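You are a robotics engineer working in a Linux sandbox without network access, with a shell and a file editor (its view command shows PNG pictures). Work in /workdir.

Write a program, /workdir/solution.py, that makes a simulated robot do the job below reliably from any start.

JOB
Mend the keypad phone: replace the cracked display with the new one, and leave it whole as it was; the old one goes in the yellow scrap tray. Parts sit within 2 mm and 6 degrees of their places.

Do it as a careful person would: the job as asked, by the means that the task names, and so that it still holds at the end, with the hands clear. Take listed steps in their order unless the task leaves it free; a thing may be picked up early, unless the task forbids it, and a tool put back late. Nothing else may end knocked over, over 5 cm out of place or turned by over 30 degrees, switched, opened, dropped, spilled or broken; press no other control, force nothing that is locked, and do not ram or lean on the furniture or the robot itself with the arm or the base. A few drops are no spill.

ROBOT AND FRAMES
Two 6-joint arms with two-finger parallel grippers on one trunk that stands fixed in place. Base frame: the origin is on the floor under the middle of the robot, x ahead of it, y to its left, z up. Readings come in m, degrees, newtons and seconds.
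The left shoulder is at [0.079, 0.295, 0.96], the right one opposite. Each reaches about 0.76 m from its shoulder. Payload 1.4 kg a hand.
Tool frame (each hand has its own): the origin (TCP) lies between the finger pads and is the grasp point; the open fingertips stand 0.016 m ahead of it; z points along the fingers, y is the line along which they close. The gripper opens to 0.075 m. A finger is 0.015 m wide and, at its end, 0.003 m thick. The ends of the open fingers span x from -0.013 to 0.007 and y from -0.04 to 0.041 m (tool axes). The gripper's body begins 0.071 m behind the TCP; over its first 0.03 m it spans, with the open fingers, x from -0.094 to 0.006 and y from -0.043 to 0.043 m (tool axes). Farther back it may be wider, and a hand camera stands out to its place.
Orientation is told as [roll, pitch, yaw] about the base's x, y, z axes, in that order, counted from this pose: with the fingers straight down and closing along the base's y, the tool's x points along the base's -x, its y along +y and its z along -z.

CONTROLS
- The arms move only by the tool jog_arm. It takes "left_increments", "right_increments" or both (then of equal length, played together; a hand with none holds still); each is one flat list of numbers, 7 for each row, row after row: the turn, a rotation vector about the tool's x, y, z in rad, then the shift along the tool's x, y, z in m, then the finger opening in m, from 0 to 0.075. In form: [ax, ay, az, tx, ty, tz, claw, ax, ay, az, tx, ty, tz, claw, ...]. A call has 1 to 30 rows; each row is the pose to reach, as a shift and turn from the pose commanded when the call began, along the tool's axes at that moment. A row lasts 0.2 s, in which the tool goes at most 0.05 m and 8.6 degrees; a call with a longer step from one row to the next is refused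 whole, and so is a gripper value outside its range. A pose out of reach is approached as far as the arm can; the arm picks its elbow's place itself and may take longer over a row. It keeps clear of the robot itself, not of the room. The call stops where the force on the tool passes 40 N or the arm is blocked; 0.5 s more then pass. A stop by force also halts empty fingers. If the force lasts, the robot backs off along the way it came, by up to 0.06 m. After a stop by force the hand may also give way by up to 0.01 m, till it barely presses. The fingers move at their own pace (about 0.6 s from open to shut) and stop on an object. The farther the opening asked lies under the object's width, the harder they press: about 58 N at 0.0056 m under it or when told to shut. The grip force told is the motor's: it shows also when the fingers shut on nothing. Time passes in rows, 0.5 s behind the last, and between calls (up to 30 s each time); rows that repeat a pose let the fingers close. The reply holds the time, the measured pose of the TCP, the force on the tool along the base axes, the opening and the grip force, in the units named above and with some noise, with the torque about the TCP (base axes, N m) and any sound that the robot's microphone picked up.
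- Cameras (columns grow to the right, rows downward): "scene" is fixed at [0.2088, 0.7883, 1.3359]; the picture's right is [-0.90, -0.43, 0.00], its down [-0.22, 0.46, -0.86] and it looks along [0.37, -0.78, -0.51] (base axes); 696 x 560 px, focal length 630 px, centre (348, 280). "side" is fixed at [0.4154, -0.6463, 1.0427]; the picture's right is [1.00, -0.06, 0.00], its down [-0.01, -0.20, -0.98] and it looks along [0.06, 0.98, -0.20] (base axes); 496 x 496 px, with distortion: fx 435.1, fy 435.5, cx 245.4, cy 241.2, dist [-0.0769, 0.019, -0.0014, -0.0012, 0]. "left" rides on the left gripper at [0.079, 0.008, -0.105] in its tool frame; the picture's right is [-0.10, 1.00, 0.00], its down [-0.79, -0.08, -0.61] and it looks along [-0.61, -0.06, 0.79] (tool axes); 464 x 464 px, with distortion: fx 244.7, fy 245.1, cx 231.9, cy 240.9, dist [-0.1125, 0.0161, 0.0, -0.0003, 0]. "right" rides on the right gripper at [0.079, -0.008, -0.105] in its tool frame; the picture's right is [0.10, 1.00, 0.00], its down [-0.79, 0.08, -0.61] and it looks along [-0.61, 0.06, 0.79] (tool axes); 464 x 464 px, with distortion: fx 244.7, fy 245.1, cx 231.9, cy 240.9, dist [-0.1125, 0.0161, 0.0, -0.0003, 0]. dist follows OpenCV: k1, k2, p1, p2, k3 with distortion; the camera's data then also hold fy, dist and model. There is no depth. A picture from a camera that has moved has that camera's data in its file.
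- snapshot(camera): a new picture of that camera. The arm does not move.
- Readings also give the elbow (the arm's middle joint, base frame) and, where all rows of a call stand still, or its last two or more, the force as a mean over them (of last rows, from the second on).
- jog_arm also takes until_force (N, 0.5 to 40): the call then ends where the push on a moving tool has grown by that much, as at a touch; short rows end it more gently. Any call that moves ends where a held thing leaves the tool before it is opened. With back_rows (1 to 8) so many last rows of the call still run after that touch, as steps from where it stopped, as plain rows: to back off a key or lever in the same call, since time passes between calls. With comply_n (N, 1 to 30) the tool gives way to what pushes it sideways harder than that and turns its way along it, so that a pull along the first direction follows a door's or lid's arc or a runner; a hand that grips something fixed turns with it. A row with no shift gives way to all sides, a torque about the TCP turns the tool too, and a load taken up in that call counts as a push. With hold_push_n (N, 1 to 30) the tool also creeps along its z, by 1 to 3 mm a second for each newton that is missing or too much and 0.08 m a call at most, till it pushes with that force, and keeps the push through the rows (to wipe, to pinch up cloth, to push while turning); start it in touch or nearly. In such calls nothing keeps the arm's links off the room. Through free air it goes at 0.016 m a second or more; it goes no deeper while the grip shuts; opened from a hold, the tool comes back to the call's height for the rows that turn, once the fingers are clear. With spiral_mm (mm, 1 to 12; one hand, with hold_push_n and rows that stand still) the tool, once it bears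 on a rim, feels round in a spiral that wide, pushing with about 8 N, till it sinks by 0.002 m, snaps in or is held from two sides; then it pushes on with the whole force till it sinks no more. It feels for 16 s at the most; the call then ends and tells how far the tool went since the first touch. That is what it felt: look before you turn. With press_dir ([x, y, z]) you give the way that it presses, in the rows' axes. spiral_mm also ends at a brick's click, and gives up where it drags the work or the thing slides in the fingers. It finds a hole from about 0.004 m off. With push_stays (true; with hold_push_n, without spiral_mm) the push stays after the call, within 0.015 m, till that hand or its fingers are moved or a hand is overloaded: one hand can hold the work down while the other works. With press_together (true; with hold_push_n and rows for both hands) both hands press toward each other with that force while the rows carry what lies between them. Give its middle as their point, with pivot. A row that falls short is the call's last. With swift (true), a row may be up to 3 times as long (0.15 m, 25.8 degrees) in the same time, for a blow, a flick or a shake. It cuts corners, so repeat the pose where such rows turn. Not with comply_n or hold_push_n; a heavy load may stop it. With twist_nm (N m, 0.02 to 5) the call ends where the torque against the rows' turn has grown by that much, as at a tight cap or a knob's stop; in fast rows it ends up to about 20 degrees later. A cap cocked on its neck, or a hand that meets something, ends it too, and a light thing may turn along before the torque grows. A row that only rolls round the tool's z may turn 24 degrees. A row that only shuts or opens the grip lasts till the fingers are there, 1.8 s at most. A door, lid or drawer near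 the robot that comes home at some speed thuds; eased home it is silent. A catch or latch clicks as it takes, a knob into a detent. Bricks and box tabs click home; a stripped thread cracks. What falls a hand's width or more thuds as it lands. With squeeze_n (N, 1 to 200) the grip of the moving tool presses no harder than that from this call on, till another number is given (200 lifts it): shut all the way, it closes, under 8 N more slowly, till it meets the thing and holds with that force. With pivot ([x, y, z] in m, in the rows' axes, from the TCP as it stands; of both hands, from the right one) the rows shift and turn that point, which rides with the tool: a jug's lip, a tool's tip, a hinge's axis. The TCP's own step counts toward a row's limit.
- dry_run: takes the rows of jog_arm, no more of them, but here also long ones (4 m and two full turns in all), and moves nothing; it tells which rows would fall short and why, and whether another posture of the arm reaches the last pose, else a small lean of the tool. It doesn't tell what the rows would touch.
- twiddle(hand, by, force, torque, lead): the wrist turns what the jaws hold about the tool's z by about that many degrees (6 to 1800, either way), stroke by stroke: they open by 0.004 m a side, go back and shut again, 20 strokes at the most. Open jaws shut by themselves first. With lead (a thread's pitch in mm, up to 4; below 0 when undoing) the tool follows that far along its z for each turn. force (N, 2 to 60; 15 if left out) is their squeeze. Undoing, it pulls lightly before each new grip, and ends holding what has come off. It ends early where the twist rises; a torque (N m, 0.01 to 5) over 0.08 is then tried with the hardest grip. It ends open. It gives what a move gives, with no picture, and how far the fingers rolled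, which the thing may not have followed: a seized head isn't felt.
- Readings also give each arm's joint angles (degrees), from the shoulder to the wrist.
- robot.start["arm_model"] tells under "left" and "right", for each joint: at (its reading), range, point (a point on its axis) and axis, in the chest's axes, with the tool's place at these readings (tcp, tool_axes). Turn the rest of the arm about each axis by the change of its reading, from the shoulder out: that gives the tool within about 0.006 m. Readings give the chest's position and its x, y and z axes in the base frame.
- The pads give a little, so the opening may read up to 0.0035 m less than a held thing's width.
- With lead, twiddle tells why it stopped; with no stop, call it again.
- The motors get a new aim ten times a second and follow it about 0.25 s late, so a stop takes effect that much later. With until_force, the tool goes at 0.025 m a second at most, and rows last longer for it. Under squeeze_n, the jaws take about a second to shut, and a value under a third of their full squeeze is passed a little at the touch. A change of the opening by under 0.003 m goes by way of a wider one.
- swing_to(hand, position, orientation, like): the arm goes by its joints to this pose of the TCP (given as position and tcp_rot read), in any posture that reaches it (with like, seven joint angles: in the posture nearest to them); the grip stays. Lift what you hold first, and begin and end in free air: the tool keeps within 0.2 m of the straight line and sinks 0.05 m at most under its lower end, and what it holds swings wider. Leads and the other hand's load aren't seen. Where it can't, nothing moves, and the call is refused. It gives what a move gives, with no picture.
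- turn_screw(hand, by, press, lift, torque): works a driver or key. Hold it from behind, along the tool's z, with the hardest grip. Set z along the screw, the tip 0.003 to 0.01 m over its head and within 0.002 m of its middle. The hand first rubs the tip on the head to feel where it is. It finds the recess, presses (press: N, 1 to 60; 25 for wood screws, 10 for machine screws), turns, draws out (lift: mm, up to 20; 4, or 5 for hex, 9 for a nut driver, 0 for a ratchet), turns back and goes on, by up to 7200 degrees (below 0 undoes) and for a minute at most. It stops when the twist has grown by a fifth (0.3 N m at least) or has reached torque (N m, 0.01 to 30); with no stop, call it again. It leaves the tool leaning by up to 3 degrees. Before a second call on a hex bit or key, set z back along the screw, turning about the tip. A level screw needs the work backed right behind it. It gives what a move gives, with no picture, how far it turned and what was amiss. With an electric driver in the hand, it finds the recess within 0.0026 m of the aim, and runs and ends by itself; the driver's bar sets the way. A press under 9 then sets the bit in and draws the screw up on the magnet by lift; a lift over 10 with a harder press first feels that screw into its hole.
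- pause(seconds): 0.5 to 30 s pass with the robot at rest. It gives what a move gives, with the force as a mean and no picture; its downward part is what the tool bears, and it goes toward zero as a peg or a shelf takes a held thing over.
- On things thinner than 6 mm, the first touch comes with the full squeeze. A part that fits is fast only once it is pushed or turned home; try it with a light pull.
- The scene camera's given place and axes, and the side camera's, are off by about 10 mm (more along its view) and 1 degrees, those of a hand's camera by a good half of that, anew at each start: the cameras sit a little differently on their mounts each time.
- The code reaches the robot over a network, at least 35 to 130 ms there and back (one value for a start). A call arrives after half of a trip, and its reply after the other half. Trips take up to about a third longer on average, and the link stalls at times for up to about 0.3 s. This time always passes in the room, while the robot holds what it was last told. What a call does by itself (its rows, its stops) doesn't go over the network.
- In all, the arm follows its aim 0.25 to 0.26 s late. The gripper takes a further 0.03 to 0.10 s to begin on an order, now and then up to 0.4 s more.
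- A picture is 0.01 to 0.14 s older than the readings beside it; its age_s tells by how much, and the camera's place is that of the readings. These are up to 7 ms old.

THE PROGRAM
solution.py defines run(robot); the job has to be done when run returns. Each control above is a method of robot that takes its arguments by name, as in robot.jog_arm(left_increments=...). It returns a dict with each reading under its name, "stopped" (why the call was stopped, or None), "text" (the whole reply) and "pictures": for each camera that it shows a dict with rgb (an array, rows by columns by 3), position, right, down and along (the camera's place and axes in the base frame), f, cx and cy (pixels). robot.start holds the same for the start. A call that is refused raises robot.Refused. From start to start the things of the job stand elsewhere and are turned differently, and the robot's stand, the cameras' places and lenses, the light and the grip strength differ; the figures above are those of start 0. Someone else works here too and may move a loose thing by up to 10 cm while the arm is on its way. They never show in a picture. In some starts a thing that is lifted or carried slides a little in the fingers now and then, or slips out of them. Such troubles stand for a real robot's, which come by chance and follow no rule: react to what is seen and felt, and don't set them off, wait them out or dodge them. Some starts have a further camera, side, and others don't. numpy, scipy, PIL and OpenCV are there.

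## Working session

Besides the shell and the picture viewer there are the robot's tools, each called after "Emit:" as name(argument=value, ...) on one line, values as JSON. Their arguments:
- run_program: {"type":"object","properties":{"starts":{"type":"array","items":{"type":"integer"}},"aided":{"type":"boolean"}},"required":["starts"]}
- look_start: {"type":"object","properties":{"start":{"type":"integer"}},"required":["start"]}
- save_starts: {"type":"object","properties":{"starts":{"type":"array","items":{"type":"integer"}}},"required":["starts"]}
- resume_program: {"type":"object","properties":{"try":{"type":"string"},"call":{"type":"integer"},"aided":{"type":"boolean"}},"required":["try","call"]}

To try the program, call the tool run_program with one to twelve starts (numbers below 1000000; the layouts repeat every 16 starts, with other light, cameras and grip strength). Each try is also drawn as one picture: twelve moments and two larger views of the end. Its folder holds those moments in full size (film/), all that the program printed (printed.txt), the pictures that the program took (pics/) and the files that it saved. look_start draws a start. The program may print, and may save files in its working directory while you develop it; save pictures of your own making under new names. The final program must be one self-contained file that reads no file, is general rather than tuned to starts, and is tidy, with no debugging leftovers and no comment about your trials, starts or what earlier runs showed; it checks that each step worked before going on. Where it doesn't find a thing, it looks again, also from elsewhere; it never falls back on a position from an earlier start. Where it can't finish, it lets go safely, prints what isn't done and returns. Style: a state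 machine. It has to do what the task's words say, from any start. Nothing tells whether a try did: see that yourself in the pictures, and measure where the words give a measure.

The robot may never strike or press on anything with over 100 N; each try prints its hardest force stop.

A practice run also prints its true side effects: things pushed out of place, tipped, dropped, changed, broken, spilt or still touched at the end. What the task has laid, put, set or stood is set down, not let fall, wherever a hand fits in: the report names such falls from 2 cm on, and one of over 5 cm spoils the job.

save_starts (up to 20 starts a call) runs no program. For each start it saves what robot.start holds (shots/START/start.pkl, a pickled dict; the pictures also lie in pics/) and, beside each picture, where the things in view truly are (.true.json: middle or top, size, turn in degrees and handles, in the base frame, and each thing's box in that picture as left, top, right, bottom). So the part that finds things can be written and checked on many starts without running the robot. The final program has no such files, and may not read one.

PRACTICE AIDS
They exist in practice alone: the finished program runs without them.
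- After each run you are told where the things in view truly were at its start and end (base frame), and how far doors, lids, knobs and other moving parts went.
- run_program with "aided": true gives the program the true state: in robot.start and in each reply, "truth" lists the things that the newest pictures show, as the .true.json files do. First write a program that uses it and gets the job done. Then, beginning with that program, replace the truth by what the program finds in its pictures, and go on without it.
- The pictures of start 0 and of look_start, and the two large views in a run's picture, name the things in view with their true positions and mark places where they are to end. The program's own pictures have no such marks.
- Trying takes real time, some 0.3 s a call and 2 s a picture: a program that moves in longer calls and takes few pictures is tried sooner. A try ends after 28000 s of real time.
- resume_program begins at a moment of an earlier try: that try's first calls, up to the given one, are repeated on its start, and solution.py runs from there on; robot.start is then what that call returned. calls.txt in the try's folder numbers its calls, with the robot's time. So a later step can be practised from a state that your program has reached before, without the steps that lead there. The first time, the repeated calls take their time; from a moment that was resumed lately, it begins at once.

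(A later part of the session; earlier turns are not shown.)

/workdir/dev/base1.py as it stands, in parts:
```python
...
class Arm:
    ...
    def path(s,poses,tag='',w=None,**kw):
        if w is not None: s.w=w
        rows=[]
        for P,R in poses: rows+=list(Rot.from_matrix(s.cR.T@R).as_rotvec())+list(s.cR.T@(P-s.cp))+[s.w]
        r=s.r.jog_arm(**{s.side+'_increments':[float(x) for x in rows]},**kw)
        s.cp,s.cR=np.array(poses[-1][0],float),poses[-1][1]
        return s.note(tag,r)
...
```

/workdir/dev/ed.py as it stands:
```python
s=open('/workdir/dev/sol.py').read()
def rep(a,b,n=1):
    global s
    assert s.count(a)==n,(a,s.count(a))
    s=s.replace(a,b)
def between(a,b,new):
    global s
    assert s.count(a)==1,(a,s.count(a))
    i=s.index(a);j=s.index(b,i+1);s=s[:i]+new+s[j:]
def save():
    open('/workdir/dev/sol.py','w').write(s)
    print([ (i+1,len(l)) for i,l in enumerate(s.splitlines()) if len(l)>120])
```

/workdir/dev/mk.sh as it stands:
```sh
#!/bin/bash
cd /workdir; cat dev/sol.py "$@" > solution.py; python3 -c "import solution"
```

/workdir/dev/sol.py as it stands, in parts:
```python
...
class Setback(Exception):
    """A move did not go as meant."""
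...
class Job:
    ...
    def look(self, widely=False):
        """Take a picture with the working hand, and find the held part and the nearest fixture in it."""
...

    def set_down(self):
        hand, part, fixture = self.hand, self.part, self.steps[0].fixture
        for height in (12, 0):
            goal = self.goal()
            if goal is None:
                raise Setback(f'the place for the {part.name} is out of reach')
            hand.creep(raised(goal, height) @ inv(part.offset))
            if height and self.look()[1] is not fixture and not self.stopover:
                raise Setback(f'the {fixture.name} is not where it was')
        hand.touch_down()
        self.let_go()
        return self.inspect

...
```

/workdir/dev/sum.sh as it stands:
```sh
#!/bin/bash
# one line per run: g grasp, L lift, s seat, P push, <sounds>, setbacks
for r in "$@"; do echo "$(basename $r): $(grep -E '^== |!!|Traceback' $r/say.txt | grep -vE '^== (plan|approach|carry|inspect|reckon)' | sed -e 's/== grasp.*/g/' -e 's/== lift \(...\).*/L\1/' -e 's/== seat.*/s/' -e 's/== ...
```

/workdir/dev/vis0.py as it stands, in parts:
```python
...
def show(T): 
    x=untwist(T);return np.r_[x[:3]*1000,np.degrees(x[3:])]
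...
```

Emit:
run_program(starts=[235,236,237,238,239,240,241,243,244,245,247,249])

```text
start 235: the program ran to its end; ended at 390 s after 285 calls; force stops 0; side effects: none; picture: runs/055_start235/film.png
truly, at the start (base frame, m): rubber keypad middle [0.468, 0.15, 0.78], turned -90.0 degrees; new display middle [0.404, -0.021, 0.756], turned -83.0 degrees; red front cover middle [0.49, 0.15, 0.777], turned -90.0 degrees; cracked display middle [0.516, 0.15, 0.777], turned -90.0 degrees; yellow scrap tray top [0.551, -0.005, 0.744], turned -77.0 degrees; green spares mat middle [0.404, -0.021, 0.747], turned -83.0 degrees; green ribbed mat middle [0.475, 0.381, 0.749], turned -115.0 degrees; yellow scrap tray middle [0.551, -0.005, 0.754], turned -77.0 degrees
truly, at the end (base frame, m): rubber keypad middle [0.468, 0.15, 0.78], turned -90.0 degrees; new display middle [0.516, 0.15, 0.777], turned -90.0 degrees; steel display frame middle [0.49, 0.15, 0.777], turned -90.0 degrees; red front cover middle [0.49, 0.15, 0.777], turned -90.0 degrees; cracked display middle [0.542, 0.001, 0.746], turned -122.0 degrees; yellow scrap tray top [0.551, -0.005, 0.744], turned -77.0 degrees; green ribbed mat middle [0.475, 0.381, 0.749], turned -115.0 degrees; green spares mat middle [0.404, -0.021, 0.747], turned -83.0 degrees

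start 236: the program ran to its end; ended at 265 s after 190 calls; force stops 0; side effects: none; picture: runs/055_start236/film.png
truly, at the start (base frame, m): rubber keypad middle [0.418, 0.15, 0.78], turned -90.0 degrees; new display middle [0.302, 0.053, 0.756], turned -106.0 degrees; red front cover middle [0.44, 0.15, 0.777], turned -90.0 degrees; cracked display middle [0.466, 0.15, 0.777], turned -90.0 degrees; yellow scrap tray top [0.497, -0.031, 0.744], turned 106.0 degrees; green ribbed mat middle [0.357, 0.392, 0.749], turned -96.0 degrees; green spares mat middle [0.302, 0.053, 0.747], turned -106.0 degrees; yellow scrap tray middle [0.497, -0.031, 0.754], turned 106.0 degrees
truly, at the end (base frame, m): rubber keypad middle [0.418, 0.15, 0.78], turned -90.0 degrees; new display middle [0.466, 0.15, 0.777], turned -90.0 degrees; steel display frame middle [0.44, 0.15, 0.777], turned -90.0 degrees; red front cover middle [0.44, 0.15, 0.777], turned -90.0 degrees; cracked display middle [0.486, -0.025, 0.746], turned -129.0 degrees; yellow scrap tray top [0.496, -0.031, 0.744], turned 106.0 degrees; green ribbed mat middle [0.357, 0.392, 0.749], turned -96.0 degrees; green spares mat middle [0.302, 0.053, 0.747], turned -106.0 degrees; yellow scrap tray middle [0.496, -0.031, 0.754], turned 106.0 degrees

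start 237: the program ran to its end; ended at 240 s after 165 calls; force stops 0; side effects: none; picture: runs/055_start237/film.png
truly, at the start (base frame, m): rubber keypad middle [0.418, 0.0, 0.78], turned -90.0 degrees; new display middle [0.363, -0.222, 0.756], turned -81.0 degrees; red front cover middle [0.44, 0.0, 0.777], turned -90.0 degrees; cracked display middle [0.466, 0.0, 0.777], turned -90.0 degrees; yellow scrap tray top [0.55, -0.152, 0.744], turned -112.0 degrees; green spares mat middle [0.363, -0.222, 0.747], turned -81.0 degrees; green ribbed mat middle [0.451, 0.238, 0.749], turned -79.0 degrees; yellow scrap tray middle [0.55, -0.152, 0.754], turned -112.0 degrees
truly, at the end (base frame, m): rubber keypad middle [0.418, 0.0, 0.78], turned -90.0 degrees; new display middle [0.466, 0.0, 0.777], turned -90.0 degrees; steel display frame middle [0.44, 0.0, 0.777], turned -90.0 degrees; red front cover middle [0.44, 0.0, 0.777], turned -90.0 degrees; cracked display middle [0.543, -0.154, 0.746], turned -75.0 degrees; yellow scrap tray top [0.551, -0.152, 0.744], turned -112.0 degrees; green spares mat middle [0.363, -0.222, 0.747], turned -81.0 degrees; green ribbed mat middle [0.451, 0.238, 0.749], turned -79.0 degrees; yellow scrap tray middle [0.551, -0.152, 0.754], turned -112.0 degrees

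start 238: the program ran to its end; ended at 293 s after 203 calls; force stops 0; side effects: none; picture: runs/055_start238/film.png
truly, at the start (base frame, m): rubber keypad middle [0.468, 0.2, 0.78], turned -90.0 degrees; new display middle [0.394, 0.029, 0.756], turned -61.0 degrees; red front cover middle [0.49, 0.2, 0.777], turned -90.0 degrees; cracked display middle [0.516, 0.2, 0.777], turned -90.0 degrees; yellow scrap tray top [0.536, 0.033, 0.744], turned -79.0 degrees; green spares mat middle [0.394, 0.029, 0.747], turned -61.0 degrees; yellow scrap tray middle [0.536, 0.033, 0.754], turned -79.0 degrees; green ribbed mat middle [0.468, 0.439, 0.749], turned -70.0 degrees
truly, at the end (base frame, m): rubber keypad middle [0.468, 0.2, 0.78], turned -90.0 degrees; new display middle [0.516, 0.2, 0.777], turned -90.0 degrees; steel display frame middle [0.49, 0.2, 0.777], turned -90.0 degrees; red front cover middle [0.49, 0.2, 0.777], turned -90.0 degrees; cracked display middle [0.526, 0.037, 0.746], turned -117.0 degrees; yellow scrap tray top [0.536, 0.033, 0.744], turned -79.0 degrees; green ribbed mat middle [0.468, 0.439, 0.749], turned -70.0 degrees; green spares mat middle [0.394, 0.029, 0.747], turned -61.0 degrees

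start 239: the program ran to its end; ended at 464 s after 324 calls; force stops 0; side effects: none; picture: runs/055_start239/film.png
truly, at the start (base frame, m): rubber keypad middle [0.368, 0.1, 0.78], turned -90.0 degrees; new display middle [0.27, -0.03, 0.756], turned -61.0 degrees; steel display frame middle [0.39, 0.1, 0.777], turned -90.0 degrees; red front cover middle [0.39, 0.1, 0.777], turned -90.0 degrees; cracked display middle [0.416, 0.1, 0.777], turned -90.0 degrees; yellow scrap tray top [0.447, -0.047, 0.744], turned -107.0 degrees; green spares mat middle [0.27, -0.03, 0.747], turned -61.0 degrees; yellow scrap tray middle [0.447, -0.047, 0.754], turned -107.0 degrees; green ribbed mat middle [0.412, 0.331, 0.749], turned -88.0 degrees; keypad phone leaflet middle [0.649, 0.016, 0.873], turned -85.0 degrees
truly, at the end (base frame, m): rubber keypad middle [0.368, 0.1, 0.78], turned -90.0 degrees; new display middle [0.416, 0.1, 0.777], turned -90.0 degrees; steel display frame middle [0.39, 0.1, 0.777], turned -90.0 degrees; red front cover middle [0.39, 0.1, 0.777], turned -90.0 degrees; cracked display middle [0.44, -0.038, 0.746], turned -132.0 degrees; yellow scrap tray top [0.446, -0.047, 0.744], turned -107.0 degrees; green ribbed mat middle [0.412, 0.331, 0.749], turned -88.0 degrees; green spares mat middle [0.27, -0.03, 0.747], turned -61.0 degrees; yellow scrap tray middle [0.446, -0.047, 0.754], turned -107.0 degrees

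start 240: the program ran to its end; ended at 337 s after 225 calls; force stops 0; side effects: none; picture: runs/055_start240/film.png
truly, at the start (base frame, m): rubber keypad middle [0.518, 0.2, 0.78], turned -90.0 degrees; new display middle [0.448, -0.02, 0.756], turned -63.0 degrees; steel display frame middle [0.54, 0.2, 0.777], turned -90.0 degrees; red front cover middle [0.54, 0.2, 0.777], turned -90.0 degrees; cracked display middle [0.566, 0.2, 0.777], turned -90.0 degrees; yellow scrap tray top [0.586, -0.029, 0.744], turned -81.0 degrees; green spares mat middle [0.448, -0.02, 0.747], turned -63.0 degrees; green ribbed mat middle [0.548, 0.462, 0.749], turned -89.0 degrees; yellow scrap tray middle [0.586, -0.029, 0.754], turned -81.0 degrees
truly, at the end (base frame, m): rubber keypad middle [0.518, 0.2, 0.78], turned -90.0 degrees; new display middle [0.566, 0.2, 0.777], turned -90.0 degrees; steel display frame middle [0.54, 0.2, 0.777], turned -90.0 degrees; red front cover middle [0.54, 0.2, 0.777], turned -90.0 degrees; cracked display middle [0.579, -0.024, 0.746], turned -119.0 degrees; yellow scrap tray top [0.585, -0.028, 0.744], turned -81.0 degrees; green ribbed mat middle [0.548, 0.462, 0.749], turned -89.0 degrees; green spares mat middle [0.448, -0.02, 0.747], turned -63.0 degrees

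start 241: the program ran to its end; ended at 335 s after 243 calls; force stops 0; side effects: none; picture: runs/055_start241/film.png
truly, at the start (base frame, m): rubber keypad middle [0.468, 0.2, 0.78], turned -90.0 degrees; new display middle [0.38, 0.077, 0.756], turned -109.0 degrees; steel display frame middle [0.49, 0.2, 0.777], turned -90.0 degrees; red front cover middle [0.49, 0.2, 0.777], turned -90.0 degrees; cracked display middle [0.516, 0.2, 0.777], turned -90.0 degrees; yellow scrap tray top [0.542, 0.03, 0.744], turned -105.0 degrees; green spares mat middle [0.38, 0.077, 0.747], turned -109.0 degrees; green ribbed mat middle [0.435, 0.454, 0.749], turned -104.0 degrees; yellow scrap tray middle [0.542, 0.03, 0.754], turned -105.0 degrees
truly, at the end (base frame, m): rubber keypad middle [0.468, 0.2, 0.78], turned -90.0 degrees; new display middle [0.516, 0.2, 0.777], turned -90.0 degrees; steel display frame middle [0.49, 0.2, 0.777], turned -90.0 degrees; red front cover middle [0.49, 0.2, 0.777], turned -90.0 degrees; cracked display middle [0.533, 0.036, 0.746], turned -121.0 degrees; yellow scrap tray top [0.542, 0.03, 0.744], turned -105.0 degrees; green ribbed mat middle [0.435, 0.454, 0.749], turned -104.0 degrees; green spares mat middle [0.38, 0.077, 0.747], turned -109.0 degrees

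start 243: the program ran to its end; ended at 221 s after 157 calls; force stops 0; side effects: none; picture: runs/055_start243/film.png
truly, at the start (base frame, m): rubber keypad middle [0.418, 0.2, 0.78], turned -90.0 degrees; new display middle [0.35, -0.022, 0.756], turned -69.0 degrees; steel display frame middle [0.44, 0.2, 0.777], turned -90.0 degrees; red front cover middle [0.44, 0.2, 0.777], turned -90.0 degrees; cracked display middle [0.466, 0.2, 0.777], turned -90.0 degrees; yellow scrap tray top [0.492, -0.028, 0.744], turned -109.0 degrees; green spares mat middle [0.35, -0.022, 0.747], turned -69.0 degrees; green ribbed mat middle [0.383, 0.407, 0.749], turned -78.0 degrees; yellow scrap tray middle [0.492, -0.028, 0.754], turned -109.0 degrees
truly, at the end (base frame, m): rubber keypad middle [0.418, 0.2, 0.78], turned -90.0 degrees; new display middle [0.466, 0.2, 0.777], turned -90.0 degrees; steel display frame middle [0.44, 0.2, 0.777], turned -90.0 degrees; red front cover middle [0.44, 0.2, 0.777], turned -90.0 degrees; cracked display middle [0.484, -0.019, 0.746], turned -129.0 degrees; yellow scrap tray top [0.492, -0.028, 0.744], turned -109.0 degrees; green ribbed mat middle [0.383, 0.407, 0.749], turned -78.0 degrees; green spares mat middle [0.35, -0.022, 0.747], turned -69.0 degrees; yellow scrap tray middle [0.492, -0.028, 0.754], turned -109.0 degrees

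start 244: the program ran to its end; ended at 378 s after 269 calls; force stops 0; side effects: none; picture: runs/055_start244/film.png
truly, at the start (base frame, m): rubber keypad middle [0.468, 0.05, 0.78], turned -90.0 degrees; new display middle [0.405, -0.108, 0.756], turned -91.0 degrees; steel display frame middle [0.49, 0.05, 0.777], turned -90.0 degrees; red front cover middle [0.49, 0.05, 0.777], turned -90.0 degrees; cracked display middle [0.516, 0.05, 0.777], turned -90.0 degrees; yellow scrap tray top [0.525, -0.113, 0.744], turned -90.0 degrees; green spares mat middle [0.405, -0.108, 0.747], turned -91.0 degrees; yellow scrap tray middle [0.525, -0.113, 0.754], turned -90.0 degrees; green ribbed mat middle [0.434, 0.28, 0.749], turned -115.0 degrees
truly, at the end (base frame, m): rubber keypad middle [0.468, 0.05, 0.78], turned -90.0 degrees; new display middle [0.516, 0.05, 0.777], turned -90.0 degrees; steel display frame middle [0.49, 0.05, 0.777], turned -90.0 degrees; red front cover middle [0.49, 0.05, 0.777], turned -90.0 degrees; cracked display middle [0.519, -0.106, 0.746], turned -135.0 degrees; yellow scrap tray top [0.525, -0.112, 0.744], turned -90.0 degrees; green ribbed mat middle [0.434, 0.28, 0.749], turned -115.0 degrees; green spares mat middle [0.405, -0.108, 0.747], turned -91.0 degrees; yellow scrap tray middle [0.525, -0.112, 0.754], turned -90.0 degrees

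start 245: the program ran to its end; ended at 310 s after 199 calls; force stops 0; side effects: none; picture: runs/055_start245/film.png
truly, at the start (base frame, m): rubber keypad middle [0.468, 0.1, 0.78], turned -90.0 degrees; new display middle [0.391, -0.06, 0.756], turned -81.0 degrees; red front cover middle [0.49, 0.1, 0.777], turned -90.0 degrees; cracked display middle [0.516, 0.1, 0.777], turned -90.0 degrees; yellow scrap tray top [0.594, -0.132, 0.744], turned -73.0 degrees; green spares mat middle [0.391, -0.06, 0.747], turned -81.0 degrees; yellow scrap tray middle [0.594, -0.132, 0.754], turned -73.0 degrees; green ribbed mat middle [0.548, 0.363, 0.749], turned -104.0 degrees
truly, at the end (base frame, m): rubber keypad middle [0.468, 0.1, 0.78], turned -90.0 degrees; new display middle [0.516, 0.1, 0.777], turned -90.0 degrees; steel display frame middle [0.49, 0.1, 0.777], turned -90.0 degrees; red front cover middle [0.49, 0.1, 0.777], turned -90.0 degrees; cracked display middle [0.586, -0.136, 0.746], turned -70.0 degrees; yellow scrap tray top [0.592, -0.132, 0.744], turned -73.0 degrees; green ribbed mat middle [0.548, 0.363, 0.749], turned -104.0 degrees; green spares mat middle [0.391, -0.06, 0.747], turned -81.0 degrees; yellow scrap tray middle [0.592, -0.132, 0.754], turned -73.0 degrees

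start 247: the program ran to its end; ended at 292 s after 205 calls; force stops 0; side effects: none; picture: runs/055_start247/film.png
truly, at the start (base frame, m): rubber keypad middle [0.418, 0.15, 0.78], turned -90.0 degrees; new display middle [0.377, -0.047, 0.756], turned -90.0 degrees; red front cover middle [0.44, 0.15, 0.777], turned -90.0 degrees; cracked display middle [0.466, 0.15, 0.777], turned -90.0 degrees; yellow scrap tray top [0.521, -0.024, 0.744], turned -80.0 degrees; green spares mat middle [0.377, -0.047, 0.747], turned -90.0 degrees; green ribbed mat middle [0.375, 0.364, 0.749], turned -77.0 degrees; yellow scrap tray middle [0.521, -0.024, 0.754], turned -80.0 degrees
truly, at the end (base frame, m): rubber keypad middle [0.418, 0.15, 0.78], turned -90.0 degrees; new display middle [0.466, 0.15, 0.777], turned -90.0 degrees; steel display frame middle [0.44, 0.15, 0.777], turned -90.0 degrees; red front cover middle [0.44, 0.15, 0.777], turned -90.0 degrees; cracked display middle [0.513, -0.019, 0.746], turned -124.0 degrees; yellow scrap tray top [0.521, -0.023, 0.744], turned -80.0 degrees; green ribbed mat middle [0.375, 0.364, 0.749], turned -77.0 degrees; green spares mat middle [0.377, -0.047, 0.747], turned -90.0 degrees; yellow scrap tray middle [0.521, -0.023, 0.754], turned -80.0 degrees

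start 249: the program ran to its end; ended at 314 s after 197 calls; force stops 0; side effects: none; picture: runs/055_start249/film.png
truly, at the start (base frame, m): rubber keypad middle [0.468, 0.15, 0.78], turned -90.0 degrees; new display middle [0.36, 0.006, 0.756], turned -118.0 degrees; steel display frame middle [0.49, 0.15, 0.777], turned -90.0 degrees; red front cover middle [0.49, 0.15, 0.777], turned -90.0 degrees; cracked display middle [0.516, 0.15, 0.777], turned -90.0 degrees; yellow scrap tray top [0.574, -0.079, 0.744], turned -105.0 degrees; green spares mat middle [0.36, 0.006, 0.747], turned -118.0 degrees; green ribbed mat middle [0.429, 0.339, 0.749], turned -75.0 degrees; yellow scrap tray middle [0.574, -0.079, 0.754], turned -105.0 degrees; keypad phone leaflet middle [0.735, 0.256, 0.873], turned -91.0 degrees
truly, at the end (base frame, m): rubber keypad middle [0.468, 0.15, 0.78], turned -90.0 degrees; new display middle [0.516, 0.15, 0.777], turned -91.0 degrees; steel display frame middle [0.49, 0.15, 0.777], turned -90.0 degrees; red front cover middle [0.49, 0.15, 0.777], turned -90.0 degrees; cracked display middle [0.567, -0.083, 0.746], turned -66.0 degrees; yellow scrap tray top [0.574, -0.079, 0.744], turned -105.0 degrees; green ribbed mat middle [0.429, 0.339, 0.749], turned -75.0 degrees; green spares mat middle [0.36, 0.006, 0.747], turned -118.0 degrees; yellow scrap tray middle [0.574, -0.079, 0.754], turned -105.0 degrees
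```

```bash
cd /workdir; ls runs | tail -2; dev/sum.sh runs/055* | cut -c1-500; python3 dev/gz.py 055; dev/mk.sh
```

```text
055_start247
055_start249
055_start235:  g Lcov <pop> d | g g Ldis <pop> d | g Lcra <pop> d | g g Lnew s P <snap> | g Ldis s P <snap> <pop> g <snap> Ldis <pop> s P <snap> | g Lcov s P <pop> <snap, snap> g Lcov <pop> s P g Lcov s P <snap> | END 
055_start236:  g Lcov <pop> d | g <pop> g g <snap> Ldis <pop> d | g Lcra <pop> d | g Lnew s P <snap> | g Ldis s P <snap> | g Lcov s P <snap> | END 
055_start237:  g Lcov <pop> d | g Ldis <pop> d | g <pop> Lcra d | g Lnew s P <snap> | g Ldis s P <snap> | g Lcov s P <snap> | END 
055_start238:  g Lcov <pop> d | g Ldis <pop> d | g <pop> Lcra d | g Lnew s P <snap> | g g Ldis s P <snap> | g Lcov s P g Lcov s P <snap> | END 
055_start239:  g Lcov <pop> d | g Ldis <pop> {LOST} SEARCH {FOUND  phone [33, 91, 11, -3, 7, -5]} {fetch_keypad display frame} g g Lkey d | g Ldis d {the ribbed mat is not where it was.} d {the ribbed mat is not where it was.} d {the ribbed mat is not where it was.} {divert display frame} d | g <pop> Lcra d | g Lnew s P <snap> <pop> g Lnew s P <snap> | g Ldis s P <snap> | g Lkey s P g Lkey s P | g Lcov s P <snap> | END 
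055_start240:  g Lcov <pop> d | g <pop> Ldis d | g Lcra <pop> d | g g Lnew s P <snap> | g Ldis s P g <snap> Ldis <pop> s P <snap> | g Lcov s P <snap> | END 
055_start241:  g Lcov <pop> d | g Ldis {LOST} SEARCH {FOUND  phone [0, 0, 36, 0, 0, 0]} g g Ldis d | g Lcra <pop> d | g Lnew s P <snap> | g Ldis {divert display frame} d g Ldis {LOST} SEARCH {FOUND  ribbed [55, -114, 3, 10, 1, 1]} g Ldis s P <snap> | g Lcov s P <snap> | END 
055_start243:  g Lcov <pop> d | g Ldis <pop> d | g Lcra <pop> d | g Lnew s P <snap> | g Ldis s P <snap> | g Lcov s P <snap> | END 
055_start244:  g g g Lcov <pop> d | g g g Ldis <pop> d | g Lcra <pop> d | g Lnew s P <snap> | g Ldis s P <snap> | g Lcov s {the cover does not line up with its seat.} s P g Lcov s P <snap> | END 
055_start245:  g Lcov <pop> d | g <pop> Ldis d | g <pop> Lcra d g Lcra d | g Lnew s P <snap> | g Ldis s P <snap> | g Lcov s P <snap> | END 
055_start247:  g Lcov <pop> d | g Ldis <pop> d | g g <pop> Lcra d | g Lnew s P <snap> | g Ldis s P <snap> | g Lcov s P <pop> <snap> g Lcov s P <snap> | END 
055_start249:  g Lcov <pop> d | g Ldis <pop> d | g Lcra <pop> d SEARCH {FOUND  spares [110, -37, -3, 1, -1, -1]} g Lcra d | g Lnew s P <snap> | g Ldis s P <snap> | g Lcov s P <snap> | END 
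cover 31 ok 0.94 nudged -0.1±0.9 relax +0.5±0.9 grip -0.1±0.9 final 0.3±1.3
   by height before grip: -9..:0/1 -2..:1/1 -1.3..:0/0 -0.7..:3/3 0..:11/11 0.7..:11/12 1.3..:3/3 2..:0/0 | empty 0 []
display frame 37 ok 0.81 nudged 0.0±0.7 relax +0.4±0.6 grip +0.2±0.6 final 0.6±1.1
   by height before grip: -9..:0/0 -2..:1/2 -1.3..:2/3 -0.7..:4/4 0..:16/16 0.7..:6/7 1.3..:1/5 2..:0/0 | empty 1 [1.3]
cracked display 15 ok 0.93 nudged -0.0±0.5 relax +0.0±0.0 grip -0.4±0.5 final -0.4±0.4
   by height before grip: -9..:0/0 -2..:0/0 -1.3..:1/2 -0.7..:5/5 0..:8/8 0.7..:0/0 1.3..:0/0 2..:0/0 | empty 0 []
new display 15 ok 0.87 nudged 0.2±0.3 relax +0.3±0.4 grip -0.1±0.8 final 0.4±0.9
   by height before grip: -9..:0/0 -2..:0/0 -1.3..:0/0 -0.7..:2/2 0..:6/8 0.7..:4/4 1.3..:1/1 2..:0/0 | empty 0 []
keypad 4 ok 0.75 nudged 0.5±0.6 relax +0.6±0.2 grip -0.0±0.3 final 1.1±0.5
   by height before grip: -9..:0/0 -2..:0/0 -1.3..:0/0 -0.7..:0/0 0..:1/1 0.7..:0/1 1.3..:2/2 2..:0/0 | empty 0 []
```

```bash
cd /workdir; grep -B3 -m1 "not where it was" runs/055_start239/say.txt | grep RIBBED | cut -c1-100; python3 - <<'E'
import sys; sys.path.insert(0,'dev')
from ed import *
rep('''    def set_down(self):
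        hand, part, fixture = self.hand, self.part, self.steps[0].fixture
''','''    def set_down(self):
        """Lower the part and let go. From so low the parts may hide the mat, but the tray must show."""
        hand, part = self.hand, self.part
        scrapping = self.steps[0].fixture is self.tray and not self.stopover
''')
rep('''            if height and self.look()[1] is not fixture and not self.stopover:
                raise Setback(f'the {fixture.name} is not where it was')
''','''            if height:
                _, found = self.look()
                if scrapping and found is not self.tray:
                    raise Setback(f'the {self.tray.name} is not where it was')
''')
save()
E
cp dev/sol.py dev/sol_v11.py; awk 'length>120' dev/sol.py | wc -l; dev/mk.sh dev/trace.py
```

```text
      116 RIBBED_MAT reach 8 FAIL 40/42 x10 d [ 2.6 -1.4 -3.2 -0.2  0.3 -0.2] 0.2
[]
0
```

Emit:
run_program(starts=[250,251,252,253,254,255,256,257,258,260,261,265])

```text
start 250: the program ran to its end; ended at 289 s after 202 calls; force stops 0; side effects: none; picture: runs/056_start250/film.png
truly, at the start (base frame, m): rubber keypad middle [0.468, 0.15, 0.78], turned -90.0 degrees; new display middle [0.366, -0.017, 0.756], turned -95.0 degrees; steel display frame middle [0.49, 0.15, 0.777], turned -90.0 degrees; red front cover middle [0.49, 0.15, 0.777], turned -90.0 degrees; cracked display middle [0.516, 0.15, 0.777], turned -90.0 degrees; yellow scrap tray top [0.548, -0.028, 0.744], turned -89.0 degrees; green spares mat middle [0.366, -0.017, 0.747], turned -95.0 degrees; yellow scrap tray middle [0.548, -0.028, 0.754], turned -89.0 degrees; green ribbed mat middle [0.467, 0.365, 0.749], turned -114.0 degrees
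truly, at the end (base frame, m): rubber keypad middle [0.468, 0.15, 0.78], turned -90.0 degrees; new display middle [0.516, 0.15, 0.777], turned -90.0 degrees; steel display frame middle [0.49, 0.15, 0.777], turned -90.0 degrees; red front cover middle [0.49, 0.15, 0.777], turned -90.0 degrees; cracked display middle [0.539, -0.024, 0.746], turned -127.0 degrees; yellow scrap tray top [0.547, -0.028, 0.744], turned -89.0 degrees; green ribbed mat middle [0.467, 0.365, 0.749], turned -114.0 degrees; green spares mat middle [0.366, -0.017, 0.747], turned -95.0 degrees

start 251: the program ran to its end; ended at 287 s after 212 calls; force stops 0; side effects: none; picture: runs/056_start251/film.png
truly, at the start (base frame, m): rubber keypad middle [0.468, 0.15, 0.78], turned -90.0 degrees; new display middle [0.404, -0.021, 0.756], turned -83.0 degrees; steel display frame middle [0.49, 0.15, 0.777], turned -90.0 degrees; red front cover middle [0.49, 0.15, 0.777], turned -90.0 degrees; cracked display middle [0.516, 0.15, 0.777], turned -90.0 degrees; yellow scrap tray top [0.551, -0.005, 0.744], turned -77.0 degrees; green spares mat middle [0.404, -0.021, 0.747], turned -83.0 degrees; green ribbed mat middle [0.475, 0.381, 0.749], turned -115.0 degrees; yellow scrap tray middle [0.551, -0.005, 0.754], turned -77.0 degrees
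truly, at the end (base frame, m): rubber keypad middle [0.468, 0.15, 0.78], turned -90.0 degrees; new display middle [0.516, 0.15, 0.777], turned -90.0 degrees; steel display frame middle [0.49, 0.15, 0.777], turned -90.0 degrees; red front cover middle [0.49, 0.15, 0.777], turned -90.0 degrees; cracked display middle [0.543, 0.0, 0.746], turned -122.0 degrees; yellow scrap tray top [0.55, -0.005, 0.744], turned -77.0 degrees; green ribbed mat middle [0.475, 0.381, 0.749], turned -115.0 degrees; green spares mat middle [0.404, -0.021, 0.747], turned -83.0 degrees

start 252: the program ran to its end; ended at 252 s after 165 calls; force stops 0; side effects: none; picture: runs/056_start252/film.png
truly, at the start (base frame, m): rubber keypad middle [0.418, 0.15, 0.78], turned -90.0 degrees; new display middle [0.302, 0.054, 0.756], turned -106.0 degrees; steel display frame middle [0.44, 0.15, 0.777], turned -90.0 degrees; red front cover middle [0.44, 0.15, 0.777], turned -90.0 degrees; cracked display middle [0.466, 0.15, 0.777], turned -90.0 degrees; yellow scrap tray top [0.497, -0.031, 0.744], turned 106.0 degrees; green spares mat middle [0.302, 0.054, 0.747], turned -106.0 degrees; green ribbed mat middle [0.357, 0.392, 0.749], turned -96.0 degrees; yellow scrap tray middle [0.497, -0.031, 0.754], turned 106.0 degrees
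truly, at the end (base frame, m): rubber keypad middle [0.418, 0.15, 0.78], turned -90.0 degrees; new display middle [0.466, 0.15, 0.777], turned -90.0 degrees; steel display frame middle [0.44, 0.15, 0.777], turned -90.0 degrees; red front cover middle [0.44, 0.15, 0.777], turned -90.0 degrees; cracked display middle [0.488, -0.028, 0.746], turned -130.0 degrees; yellow scrap tray top [0.497, -0.031, 0.744], turned 106.0 degrees; green ribbed mat middle [0.357, 0.392, 0.749], turned -96.0 degrees; green spares mat middle [0.302, 0.054, 0.747], turned -106.0 degrees; yellow scrap tray middle [0.497, -0.031, 0.754], turned 106.0 degrees

start 253: the program ran to its end; ended at 277 s after 194 calls; force stops 0; side effects: none; picture: runs/056_start253/film.png
truly, at the start (base frame, m): rubber keypad middle [0.418, 0.0, 0.78], turned -90.0 degrees; new display middle [0.363, -0.223, 0.756], turned -81.0 degrees; steel display frame middle [0.44, 0.0, 0.777], turned -90.0 degrees; red front cover middle [0.44, 0.0, 0.777], turned -90.0 degrees; cracked display middle [0.466, 0.0, 0.777], turned -90.0 degrees; yellow scrap tray top [0.55, -0.152, 0.744], turned -112.0 degrees; green spares mat middle [0.363, -0.223, 0.747], turned -81.0 degrees; green ribbed mat middle [0.451, 0.238, 0.749], turned -79.0 degrees; yellow scrap tray middle [0.55, -0.152, 0.754], turned -112.0 degrees
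truly, at the end (base frame, m): rubber keypad middle [0.418, 0.0, 0.78], turned -91.0 degrees; new display middle [0.466, 0.0, 0.777], turned -90.0 degrees; steel display frame middle [0.44, 0.0, 0.777], turned -90.0 degrees; red front cover middle [0.44, 0.0, 0.777], turned -90.0 degrees; cracked display middle [0.543, -0.154, 0.746], turned -75.0 degrees; yellow scrap tray top [0.55, -0.152, 0.744], turned -112.0 degrees; green spares mat middle [0.363, -0.223, 0.747], turned -81.0 degrees; green ribbed mat middle [0.451, 0.238, 0.749], turned -79.0 degrees; yellow scrap tray middle [0.55, -0.152, 0.754], turned -112.0 degrees

start 254: the program ran to its end; ended at 269 s after 186 calls; force stops 0; side effects: none; picture: runs/056_start254/film.png
truly, at the start (base frame, m): rubber keypad middle [0.468, 0.2, 0.78], turned -90.0 degrees; new display middle [0.394, 0.029, 0.756], turned -61.0 degrees; steel display frame middle [0.49, 0.2, 0.777], turned -90.0 degrees; red front cover middle [0.49, 0.2, 0.777], turned -90.0 degrees; cracked display middle [0.516, 0.2, 0.777], turned -90.0 degrees; yellow scrap tray top [0.536, 0.033, 0.744], turned -79.0 degrees; green spares mat middle [0.394, 0.029, 0.747], turned -61.0 degrees; green ribbed mat middle [0.468, 0.439, 0.749], turned -70.0 degrees; yellow scrap tray middle [0.536, 0.033, 0.754], turned -79.0 degrees
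truly, at the end (base frame, m): rubber keypad middle [0.468, 0.2, 0.78], turned -90.0 degrees; new display middle [0.516, 0.2, 0.777], turned -90.0 degrees; steel display frame middle [0.49, 0.2, 0.777], turned -90.0 degrees; red front cover middle [0.49, 0.2, 0.777], turned -90.0 degrees; cracked display middle [0.531, 0.037, 0.746], turned -117.0 degrees; yellow scrap tray top [0.536, 0.032, 0.744], turned -79.0 degrees; green ribbed mat middle [0.468, 0.439, 0.749], turned -70.0 degrees; green spares mat middle [0.394, 0.029, 0.747], turned -61.0 degrees

start 255: the program ran to its end; ended at 263 s after 188 calls; force stops 0; side effects: none; picture: runs/056_start255/film.png
truly, at the start (base frame, m): rubber keypad middle [0.368, 0.1, 0.78], turned -90.0 degrees; new display middle [0.27, -0.03, 0.756], turned -61.0 degrees; steel display frame middle [0.39, 0.1, 0.777], turned -90.0 degrees; red front cover middle [0.39, 0.1, 0.777], turned -90.0 degrees; cracked display middle [0.416, 0.1, 0.777], turned -90.0 degrees; yellow scrap tray top [0.447, -0.047, 0.744], turned -107.0 degrees; green spares mat middle [0.27, -0.03, 0.747], turned -61.0 degrees; yellow scrap tray middle [0.447, -0.047, 0.754], turned -107.0 degrees; green ribbed mat middle [0.412, 0.331, 0.749], turned -88.0 degrees; keypad phone leaflet middle [0.649, 0.016, 0.873], turned -85.0 degrees
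truly, at the end (base frame, m): rubber keypad middle [0.368, 0.1, 0.78], turned -90.0 degrees; new display middle [0.416, 0.1, 0.777], turned -90.0 degrees; steel display frame middle [0.39, 0.1, 0.777], turned -90.0 degrees; red front cover middle [0.39, 0.1, 0.777], turned -90.0 degrees; cracked display middle [0.437, -0.037, 0.746], turned -132.0 degrees; yellow scrap tray top [0.447, -0.047, 0.744], turned -107.0 degrees; green ribbed mat middle [0.412, 0.331, 0.749], turned -88.0 degrees; green spares mat middle [0.27, -0.03, 0.747], turned -61.0 degrees; yellow scrap tray middle [0.447, -0.047, 0.754], turned -107.0 degrees

start 256: the program ran to its end; ended at 358 s after 235 calls; force stops 0; side effects: none; picture: runs/056_start256/film.png
truly, at the start (base frame, m): rubber keypad middle [0.518, 0.2, 0.78], turned -90.0 degrees; new display middle [0.448, -0.02, 0.756], turned -63.0 degrees; steel display frame middle [0.54, 0.2, 0.777], turned -90.0 degrees; red front cover middle [0.54, 0.2, 0.777], turned -90.0 degrees; cracked display middle [0.566, 0.2, 0.777], turned -90.0 degrees; yellow scrap tray top [0.586, -0.029, 0.744], turned -81.0 degrees; green spares mat middle [0.448, -0.02, 0.747], turned -63.0 degrees; yellow scrap tray middle [0.586, -0.029, 0.754], turned -81.0 degrees; green ribbed mat middle [0.548, 0.462, 0.749], turned -89.0 degrees
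truly, at the end (base frame, m): rubber keypad middle [0.518, 0.2, 0.78], turned -90.0 degrees; new display middle [0.566, 0.2, 0.777], turned -89.0 degrees; steel display frame middle [0.54, 0.2, 0.777], turned -90.0 degrees; red front cover middle [0.54, 0.2, 0.777], turned -90.0 degrees; cracked display middle [0.575, -0.037, 0.746], turned -62.0 degrees; yellow scrap tray top [0.586, -0.029, 0.744], turned -81.0 degrees; green ribbed mat middle [0.548, 0.462, 0.749], turned -89.0 degrees; green spares mat middle [0.448, -0.02, 0.747], turned -63.0 degrees

start 257: the program ran to its end; ended at 233 s after 156 calls; force stops 0; side effects: none; picture: runs/056_start257/film.png
truly, at the start (base frame, m): rubber keypad middle [0.468, 0.2, 0.78], turned -90.0 degrees; new display middle [0.38, 0.077, 0.756], turned -109.0 degrees; steel display frame middle [0.49, 0.2, 0.777], turned -90.0 degrees; red front cover middle [0.49, 0.2, 0.777], turned -90.0 degrees; cracked display middle [0.516, 0.2, 0.777], turned -90.0 degrees; yellow scrap tray top [0.542, 0.03, 0.744], turned -105.0 degrees; green spares mat middle [0.38, 0.077, 0.747], turned -109.0 degrees; yellow scrap tray middle [0.542, 0.03, 0.754], turned -105.0 degrees; green ribbed mat middle [0.435, 0.454, 0.749], turned -104.0 degrees
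truly, at the end (base frame, m): rubber keypad middle [0.468, 0.2, 0.78], turned -90.0 degrees; new display middle [0.516, 0.2, 0.777], turned -90.0 degrees; steel display frame middle [0.49, 0.2, 0.777], turned -90.0 degrees; red front cover middle [0.49, 0.2, 0.777], turned -90.0 degrees; cracked display middle [0.533, 0.035, 0.746], turned -121.0 degrees; yellow scrap tray top [0.542, 0.03, 0.744], turned -105.0 degrees; green ribbed mat middle [0.435, 0.454, 0.749], turned -104.0 degrees; green spares mat middle [0.38, 0.077, 0.747], turned -109.0 degrees

start 258: the program ran to its end; ended at 239 s after 158 calls; force stops 0; side effects: none; picture: runs/056_start258/film.png
truly, at the start (base frame, m): rubber keypad middle [0.368, 0.1, 0.78], turned -90.0 degrees; new display middle [0.263, -0.047, 0.756], turned -112.0 degrees; steel display frame middle [0.39, 0.1, 0.777], turned -90.0 degrees; red front cover middle [0.39, 0.1, 0.777], turned -90.0 degrees; cracked display middle [0.416, 0.1, 0.777], turned -90.0 degrees; yellow scrap tray top [0.439, -0.085, 0.744], turned -89.0 degrees; green spares mat middle [0.263, -0.047, 0.747], turned -112.0 degrees; yellow scrap tray middle [0.439, -0.085, 0.754], turned -89.0 degrees; green ribbed mat middle [0.352, 0.355, 0.749], turned -115.0 degrees; keypad phone leaflet middle [0.682, 0.116, 0.873], turned -87.0 degrees
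truly, at the end (base frame, m): rubber keypad middle [0.368, 0.1, 0.78], turned -90.0 degrees; new display middle [0.416, 0.1, 0.777], turned -90.0 degrees; steel display frame middle [0.39, 0.1, 0.777], turned -90.0 degrees; red front cover middle [0.39, 0.1, 0.777], turned -90.0 degrees; cracked display middle [0.43, -0.078, 0.746], turned -139.0 degrees; yellow scrap tray top [0.439, -0.085, 0.744], turned -89.0 degrees; green ribbed mat middle [0.352, 0.355, 0.749], turned -115.0 degrees; green spares mat middle [0.263, -0.047, 0.747], turned -112.0 degrees; yellow scrap tray middle [0.439, -0.085, 0.754], turned -89.0 degrees

start 260: the program ran to its end; ended at 279 s after 191 calls; force stops 1, the hardest at 40 N; side effects: none; picture: runs/056_start260/film.png
truly, at the start (base frame, m): rubber keypad middle [0.468, 0.05, 0.78], turned -90.0 degrees; new display middle [0.405, -0.107, 0.756], turned -91.0 degrees; red front cover middle [0.49, 0.05, 0.777], turned -90.0 degrees; cracked display middle [0.516, 0.05, 0.777], turned -90.0 degrees; yellow scrap tray top [0.525, -0.112, 0.744], turned -90.0 degrees; green spares mat middle [0.405, -0.107, 0.747], turned -91.0 degrees; green ribbed mat middle [0.434, 0.28, 0.749], turned -115.0 degrees; yellow scrap tray middle [0.525, -0.112, 0.754], turned -90.0 degrees
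truly, at the end (base frame, m): rubber keypad middle [0.468, 0.05, 0.78], turned -90.0 degrees; new display middle [0.516, 0.05, 0.777], turned -90.0 degrees; steel display frame middle [0.49, 0.05, 0.777], turned -90.0 degrees; red front cover middle [0.49, 0.05, 0.777], turned -90.0 degrees; cracked display middle [0.515, -0.103, 0.746], turned -135.0 degrees; yellow scrap tray top [0.525, -0.112, 0.744], turned -90.0 degrees; green ribbed mat middle [0.434, 0.28, 0.749], turned -115.0 degrees; green spares mat middle [0.405, -0.107, 0.747], turned -91.0 degrees; yellow scrap tray middle [0.525, -0.112, 0.754], turned -90.0 degrees

start 261: the program ran to its end; ended at 333 s after 197 calls; force stops 0; side effects: none; picture: runs/056_start261/film.png
truly, at the start (base frame, m): rubber keypad middle [0.468, 0.1, 0.78], turned -90.0 degrees; new display middle [0.391, -0.06, 0.756], turned -81.0 degrees; red front cover middle [0.49, 0.1, 0.777], turned -90.0 degrees; cracked display middle [0.516, 0.1, 0.777], turned -90.0 degrees; yellow scrap tray top [0.594, -0.132, 0.744], turned -73.0 degrees; green spares mat middle [0.391, -0.06, 0.747], turned -81.0 degrees; yellow scrap tray middle [0.594, -0.132, 0.754], turned -73.0 degrees; green ribbed mat middle [0.548, 0.363, 0.749], turned -104.0 degrees
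truly, at the end (base frame, m): rubber keypad middle [0.468, 0.1, 0.78], turned -90.0 degrees; new display middle [0.516, 0.1, 0.777], turned -90.0 degrees; steel display frame middle [0.49, 0.1, 0.777], turned -90.0 degrees; red front cover middle [0.49, 0.1, 0.777], turned -90.0 degrees; cracked display middle [0.586, -0.137, 0.746], turned -70.0 degrees; yellow scrap tray top [0.594, -0.132, 0.744], turned -73.0 degrees; green ribbed mat middle [0.548, 0.363, 0.749], turned -104.0 degrees; green spares mat middle [0.391, -0.06, 0.747], turned -81.0 degrees; yellow scrap tray middle [0.594, -0.132, 0.754], turned -73.0 degrees

start 265: the program ran to its end; ended at 440 s after 314 calls; force stops 0; side effects: none; picture: runs/056_start265/film.png
truly, at the start (base frame, m): rubber keypad middle [0.468, 0.15, 0.78], turned -90.0 degrees; new display middle [0.36, 0.006, 0.756], turned -118.0 degrees; steel display frame middle [0.49, 0.15, 0.777], turned -90.0 degrees; red front cover middle [0.49, 0.15, 0.777], turned -90.0 degrees; cracked display middle [0.516, 0.15, 0.777], turned -90.0 degrees; yellow scrap tray top [0.574, -0.079, 0.744], turned -105.0 degrees; green spares mat middle [0.36, 0.006, 0.747], turned -118.0 degrees; green ribbed mat middle [0.429, 0.339, 0.749], turned -75.0 degrees; yellow scrap tray middle [0.574, -0.079, 0.754], turned -105.0 degrees; keypad phone leaflet middle [0.735, 0.256, 0.873], turned -91.0 degrees
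truly, at the end (base frame, m): rubber keypad middle [0.468, 0.15, 0.78], turned -90.0 degrees; new display middle [0.516, 0.15, 0.777], turned -90.0 degrees; steel display frame middle [0.49, 0.15, 0.777], turned -90.0 degrees; red front cover middle [0.49, 0.15, 0.777], turned -90.0 degrees; cracked display middle [0.566, -0.077, 0.746], turned -121.0 degrees; yellow scrap tray top [0.57, -0.084, 0.744], turned -102.0 degrees; green ribbed mat middle [0.429, 0.339, 0.749], turned -75.0 degrees; green spares mat middle [0.36, 0.006, 0.747], turned -118.0 degrees; yellow scrap tray middle [0.57, -0.084, 0.754], turned -102.0 degrees
```

```bash
cd /workdir; dev/sum.sh runs/056* | cut -c1-500; dev/mk.sh
```

```text
056_start250:  g Lcov <pop> d | g <pop> Ldis d | g Lcra <pop> d | g Lnew s P <snap> | g Ldis s P g Ldis s P <snap> | g Lcov s P <snap> | END 
056_start251:  g Lcov <pop> d | g Ldis <pop> d | g <pop> Lcra d | g Lnew s P <snap> g Lnew s <snap> P | g Ldis s P <snap> | g g Lcov s P <snap> | END 
056_start252:  g Lcov <pop> d | g Ldis <pop> d | g <pop> Lcra d | g Lnew s P <snap> | g Ldis s P <snap> | g Lcov s P <snap> | END 
056_start253:  g Lcov <pop> d | g <pop> Ldis d | g Lcra <pop> d | g Lnew s P <snap> | g Ldis s P <snap> <pop> <snap> g Ldis <pop> s P <snap> | g Lcov s P <snap> | END 
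056_start254:  g Lcov <pop> d | g g <pop> Ldis d | g <pop> Lcra d | g Lnew s P <snap> | g Ldis s P <snap> | g Lcov s P <snap> | END 
056_start255:  g Lcov <pop> d | g <pop> Ldis d | g <pop> Lcra d | g Lnew s P g Lnew s P <snap> | g Ldis s P <snap> | g Lcov s P <snap> | END 
056_start256:  g Lcov <pop> d | g g Ldis <pop> d | g Lcra <pop> d g Lcra d | g Lnew s P <snap> | g g Ldis s P {the display frame catches on its way down.} s P <snap> | g Lcov s P <snap> | END 
056_start257:  g Lcov <pop> d | g Ldis <pop> d | g Lcra <pop> d | g Lnew s P <snap> | g Ldis s P <snap> | g Lcov s P <snap> | END 
056_start258:  g Lcov <pop> d | g Ldis <pop> d | g Lcra <pop> d | g Lnew s P <snap> | g Ldis s P <snap> | g Lcov s P <snap> | END 
056_start260:  g Lcov <pop> d | g <pop> Ldis d | g Lcra <pop> d | g g Lnew s P <snap> {the arm stopped: stopped in row 2 (left hand): the force on the tool passed its limit at 40 N (the readings are from after the stop); the commanded pose is now the measured one.} SEARCH {FOUND  phone [26, 0, 34, 1, 0, 0]} | g Ldis s P <snap> | g Lcov s P <snap> | END 
056_start261:  g Lcov <pop> d | g Ldis <pop> d | g <pop> Lcra {divert cracked display} d g Lcra d | g Lnew s P <snap> | g Ldis s P <snap> | g Lcov s P <snap> | END 
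056_start265:  g Lcov <pop> d | g Ldis <pop> d | g <pop> Lcra d g Lcra d | g Lnew s P g Lnew s P <snap> | g Ldis s P {the display frame catches on its way down.} s P <snap> <pop> g Ldis s P g <snap> Ldis <pop> {the display frame left the fingers.} SEARCH {FOUND  phone [-1, 0, 38, 0, 1, 0]} g Ldis s P <snap> | g Lcov s P <snap> | END 
```

```bash
cd /workdir; f(){ sed -e 's/grip \[.*rise/rise/' -e 's/  */ /g' -e 's/\[ /[/g' -e 's/ \]/]/g' -e 's/ rise.*//' | cut -c1-140; }; awk '/== push_home new display/{k++} k>=1&&/== search/{exit} k>=1' runs/056_start260/say.txt | f; echo; awk '/== push_home new display/{k++} k>=1&&/== advance/{exit} k>=1' runs/056_start251/say.txt | grep -E "!!|seat error|press|grip t|lift.move|held|back_off.move" | f
```

```text
== push_home new display
 seat error [-0.6 0.5 2.3 0.2 -1.3 0.3]
 !! 125 jog_arm ['heard: snap'] None
125 l push_home.press t 182.0 [515. 36.3 39.4 -0.3 -20.3 2.2] lag [20.9 -12.8 24.8] F [-0.1, 0.0, 4.6] w 32.6 el 74
 !! 126 jog_arm [] stopped in row 2 (left hand): the force on the tool passed its limit at 40 N (the readings are from after the stop); the 
127 swing [507.8 38.4 800.9] [-6.2 -23.4 4.5] -> [507.9 38.5 800.8] [-6.2, -23.4, 4.5] 183.6
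127 l back_off.grip t 183.6 [513.9 37.3 36.1 0. -20. 2.3] lag [0.1 0.1 -0.1] F [-1.1, 0.5, 0.7] w 46.8 el 74
== Setback: the arm stopped: stopped in row 2 (left hand): the force on the tool passed its limit at 40 N (the readings are from after the s
== recover new display
128 l back_off.grip t 184.8 [513.7 36.7 36.2 -0.1 -20. 2.3] lag [-0.1 -0.5 0.] F [-0.6, 0.3, -0.4] w 45.8 el 74
129 swing [507.7 37.9 800.9] [-6.3 -23.4 4.5] -> [507.4 37.9 800.9] [-6.3, -23.4, 4.5] 185.6
130 l back_off.grip t 186.8 [513.5 36.7 36.2 -0.1 -20. 2.3] lag [-0.2 0. -0.] F [1.1, -1.4, -0.2] w 59.6 el 74
131 l back_off.move t 188.7 [512.6 39.1 58.4 0.3 -19.5 2.2] err [-1.3 1.8 -4.6] lag [-3.2 1.9 -11.3] F [-0.5, -0.6, -1.9] w 59.6 el 72

 seat error [0.8 0.7 5.1 0.2 0.4 -0.2]
105 l push_home.press t 146.1 [519.1 145.4 38.4 -0.6 -7.9 -0.9] lag [11.9 -3.5 17.6] F [-4.4, 1.4, 4.8] w 32.8 el 64
 seat error [1. 0.5 1. 0. 0.1 -0.1]
 !! 106 jog_arm ['heard: snap'] None
106 l push_home.press t 149.2 [518.4 145.1 37.5 -0.6 -7.8 -0.9] lag [18.5 -7.2 29.2] F [1.4, -0.8, 7.8] w 32.8 el 64
107 l push_home.press t 150.4 [518.5 144.8 38. -0.6 -7.8 -0.8] lag [12.6 -4.8 20.7] F [-0.1, 0.3, 5.4] w 32.8 el 64
 !! 108 jog_arm ["left hand out of reach, approached as far as the arm can: row 1 (row 1: the arm can't take that pose from this posture; sh
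108 l back_off.grip t 152.2 [519.1 145.4 39.5 -0.7 -8. -0.8] lag [13.2 -4.2 22.2] F [0.1, 1.4, -0.1] w 39.1 el 64
110 l back_off.grip t 154.1 [519.1 145.3 39.5 -0.7 -8. -0.8] lag [0. -0.1 0.] F [-1.2, 0.1, 0.4] w 52.9 el 64
111 l back_off.move t 155.6 [516.6 145.2 61.1 -0.4 -7.4 -0.9] err [-1.9 0.3 -1.9] lag [-3.3 1.4 -8.3] F [-1.2, 0.0, -1.1] w 52.9 el 62
121 l relax.press t 164.1 [516.5 145.1 40.8 0. -7.7 -1.2] lag [-1.5 0.6 -1.3] F [-3.5, 0.7, -0.5] w 41.9 el 64
122 l grasp.grip t 165.5 [517.7 144.4 40.6 -0. -8.1 -1.3] lag [-0.3 -0.1 -1.5] F [2.5, -0.4, 0.3] w 33.4 el 64
124 l lift.move t 167.9 [515.1 145.4 59.4 0.2 -7.5 -1.4] err [-2.5 1.1 -4.5] lag [-4.1 1.7 -10.9] F [5.0, -1.9, -1.5] w 33.4 el 62
 held [0.1 -0. 1.6 0.9 -7.2 -0.2]
 held [0.5 -0. 1.5 1. -8.3 -0.3]
 seat error [0.7 -1.4 6.8 -0.3 0.5 0.]
 !! 130 jog_arm ['heard: snap'] None
 held [0.6 -0. 1.3 1.1 -8.5 -0.3]
 seat error [-1.3 -0.1 2.2 -0.2 0.7 0.1]
 seat error [-1.3 -0.1 2.2 -0.2 0.7 0.1]
132 l push_home.press t 180.0 [516.6 144.3 36.1 1. -7.7 -1.5] lag [11.4 -4. 17.9] F [-2.4, 0.8, 4.3] w 33.4 el 64
 !! 133 jog_arm ["left hand out of reach, approached as far as the arm can: row 1 (row 1: the arm can't take that pose from this posture; sh
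133 l back_off.grip t 181.4 [517.6 144.5 37.1 1. -7.8 -1.4] lag [12.4 -3.8 18.9] F [1.7, -1.6, 0.0] w 39.1 el 64
135 l back_off.grip t 183.1 [517.7 144.8 37.1 1. -7.8 -1.4] lag [0.1 0.3 0.] F [0.1, -0.1, 0.1] w 53.0 el 64
136 l back_off.move t 184.8 [515. 145.4 59.3 1.1 -7.2 -1.5] err [-1.7 1.1 -3.7] lag [-2.9 2.4 -10.] F [5.6, -1.1, -1.1] w 53.0 el 61
 seat error [-0.5 0. 0.7 0.2 0.1 0.1]
```

```bash
cd /workdir; grep '!! 108' runs/056_start251/say.txt | grep -o "heard[^']*"; dev/mk.sh dev/trace.py
```

```text
heard: pop
```

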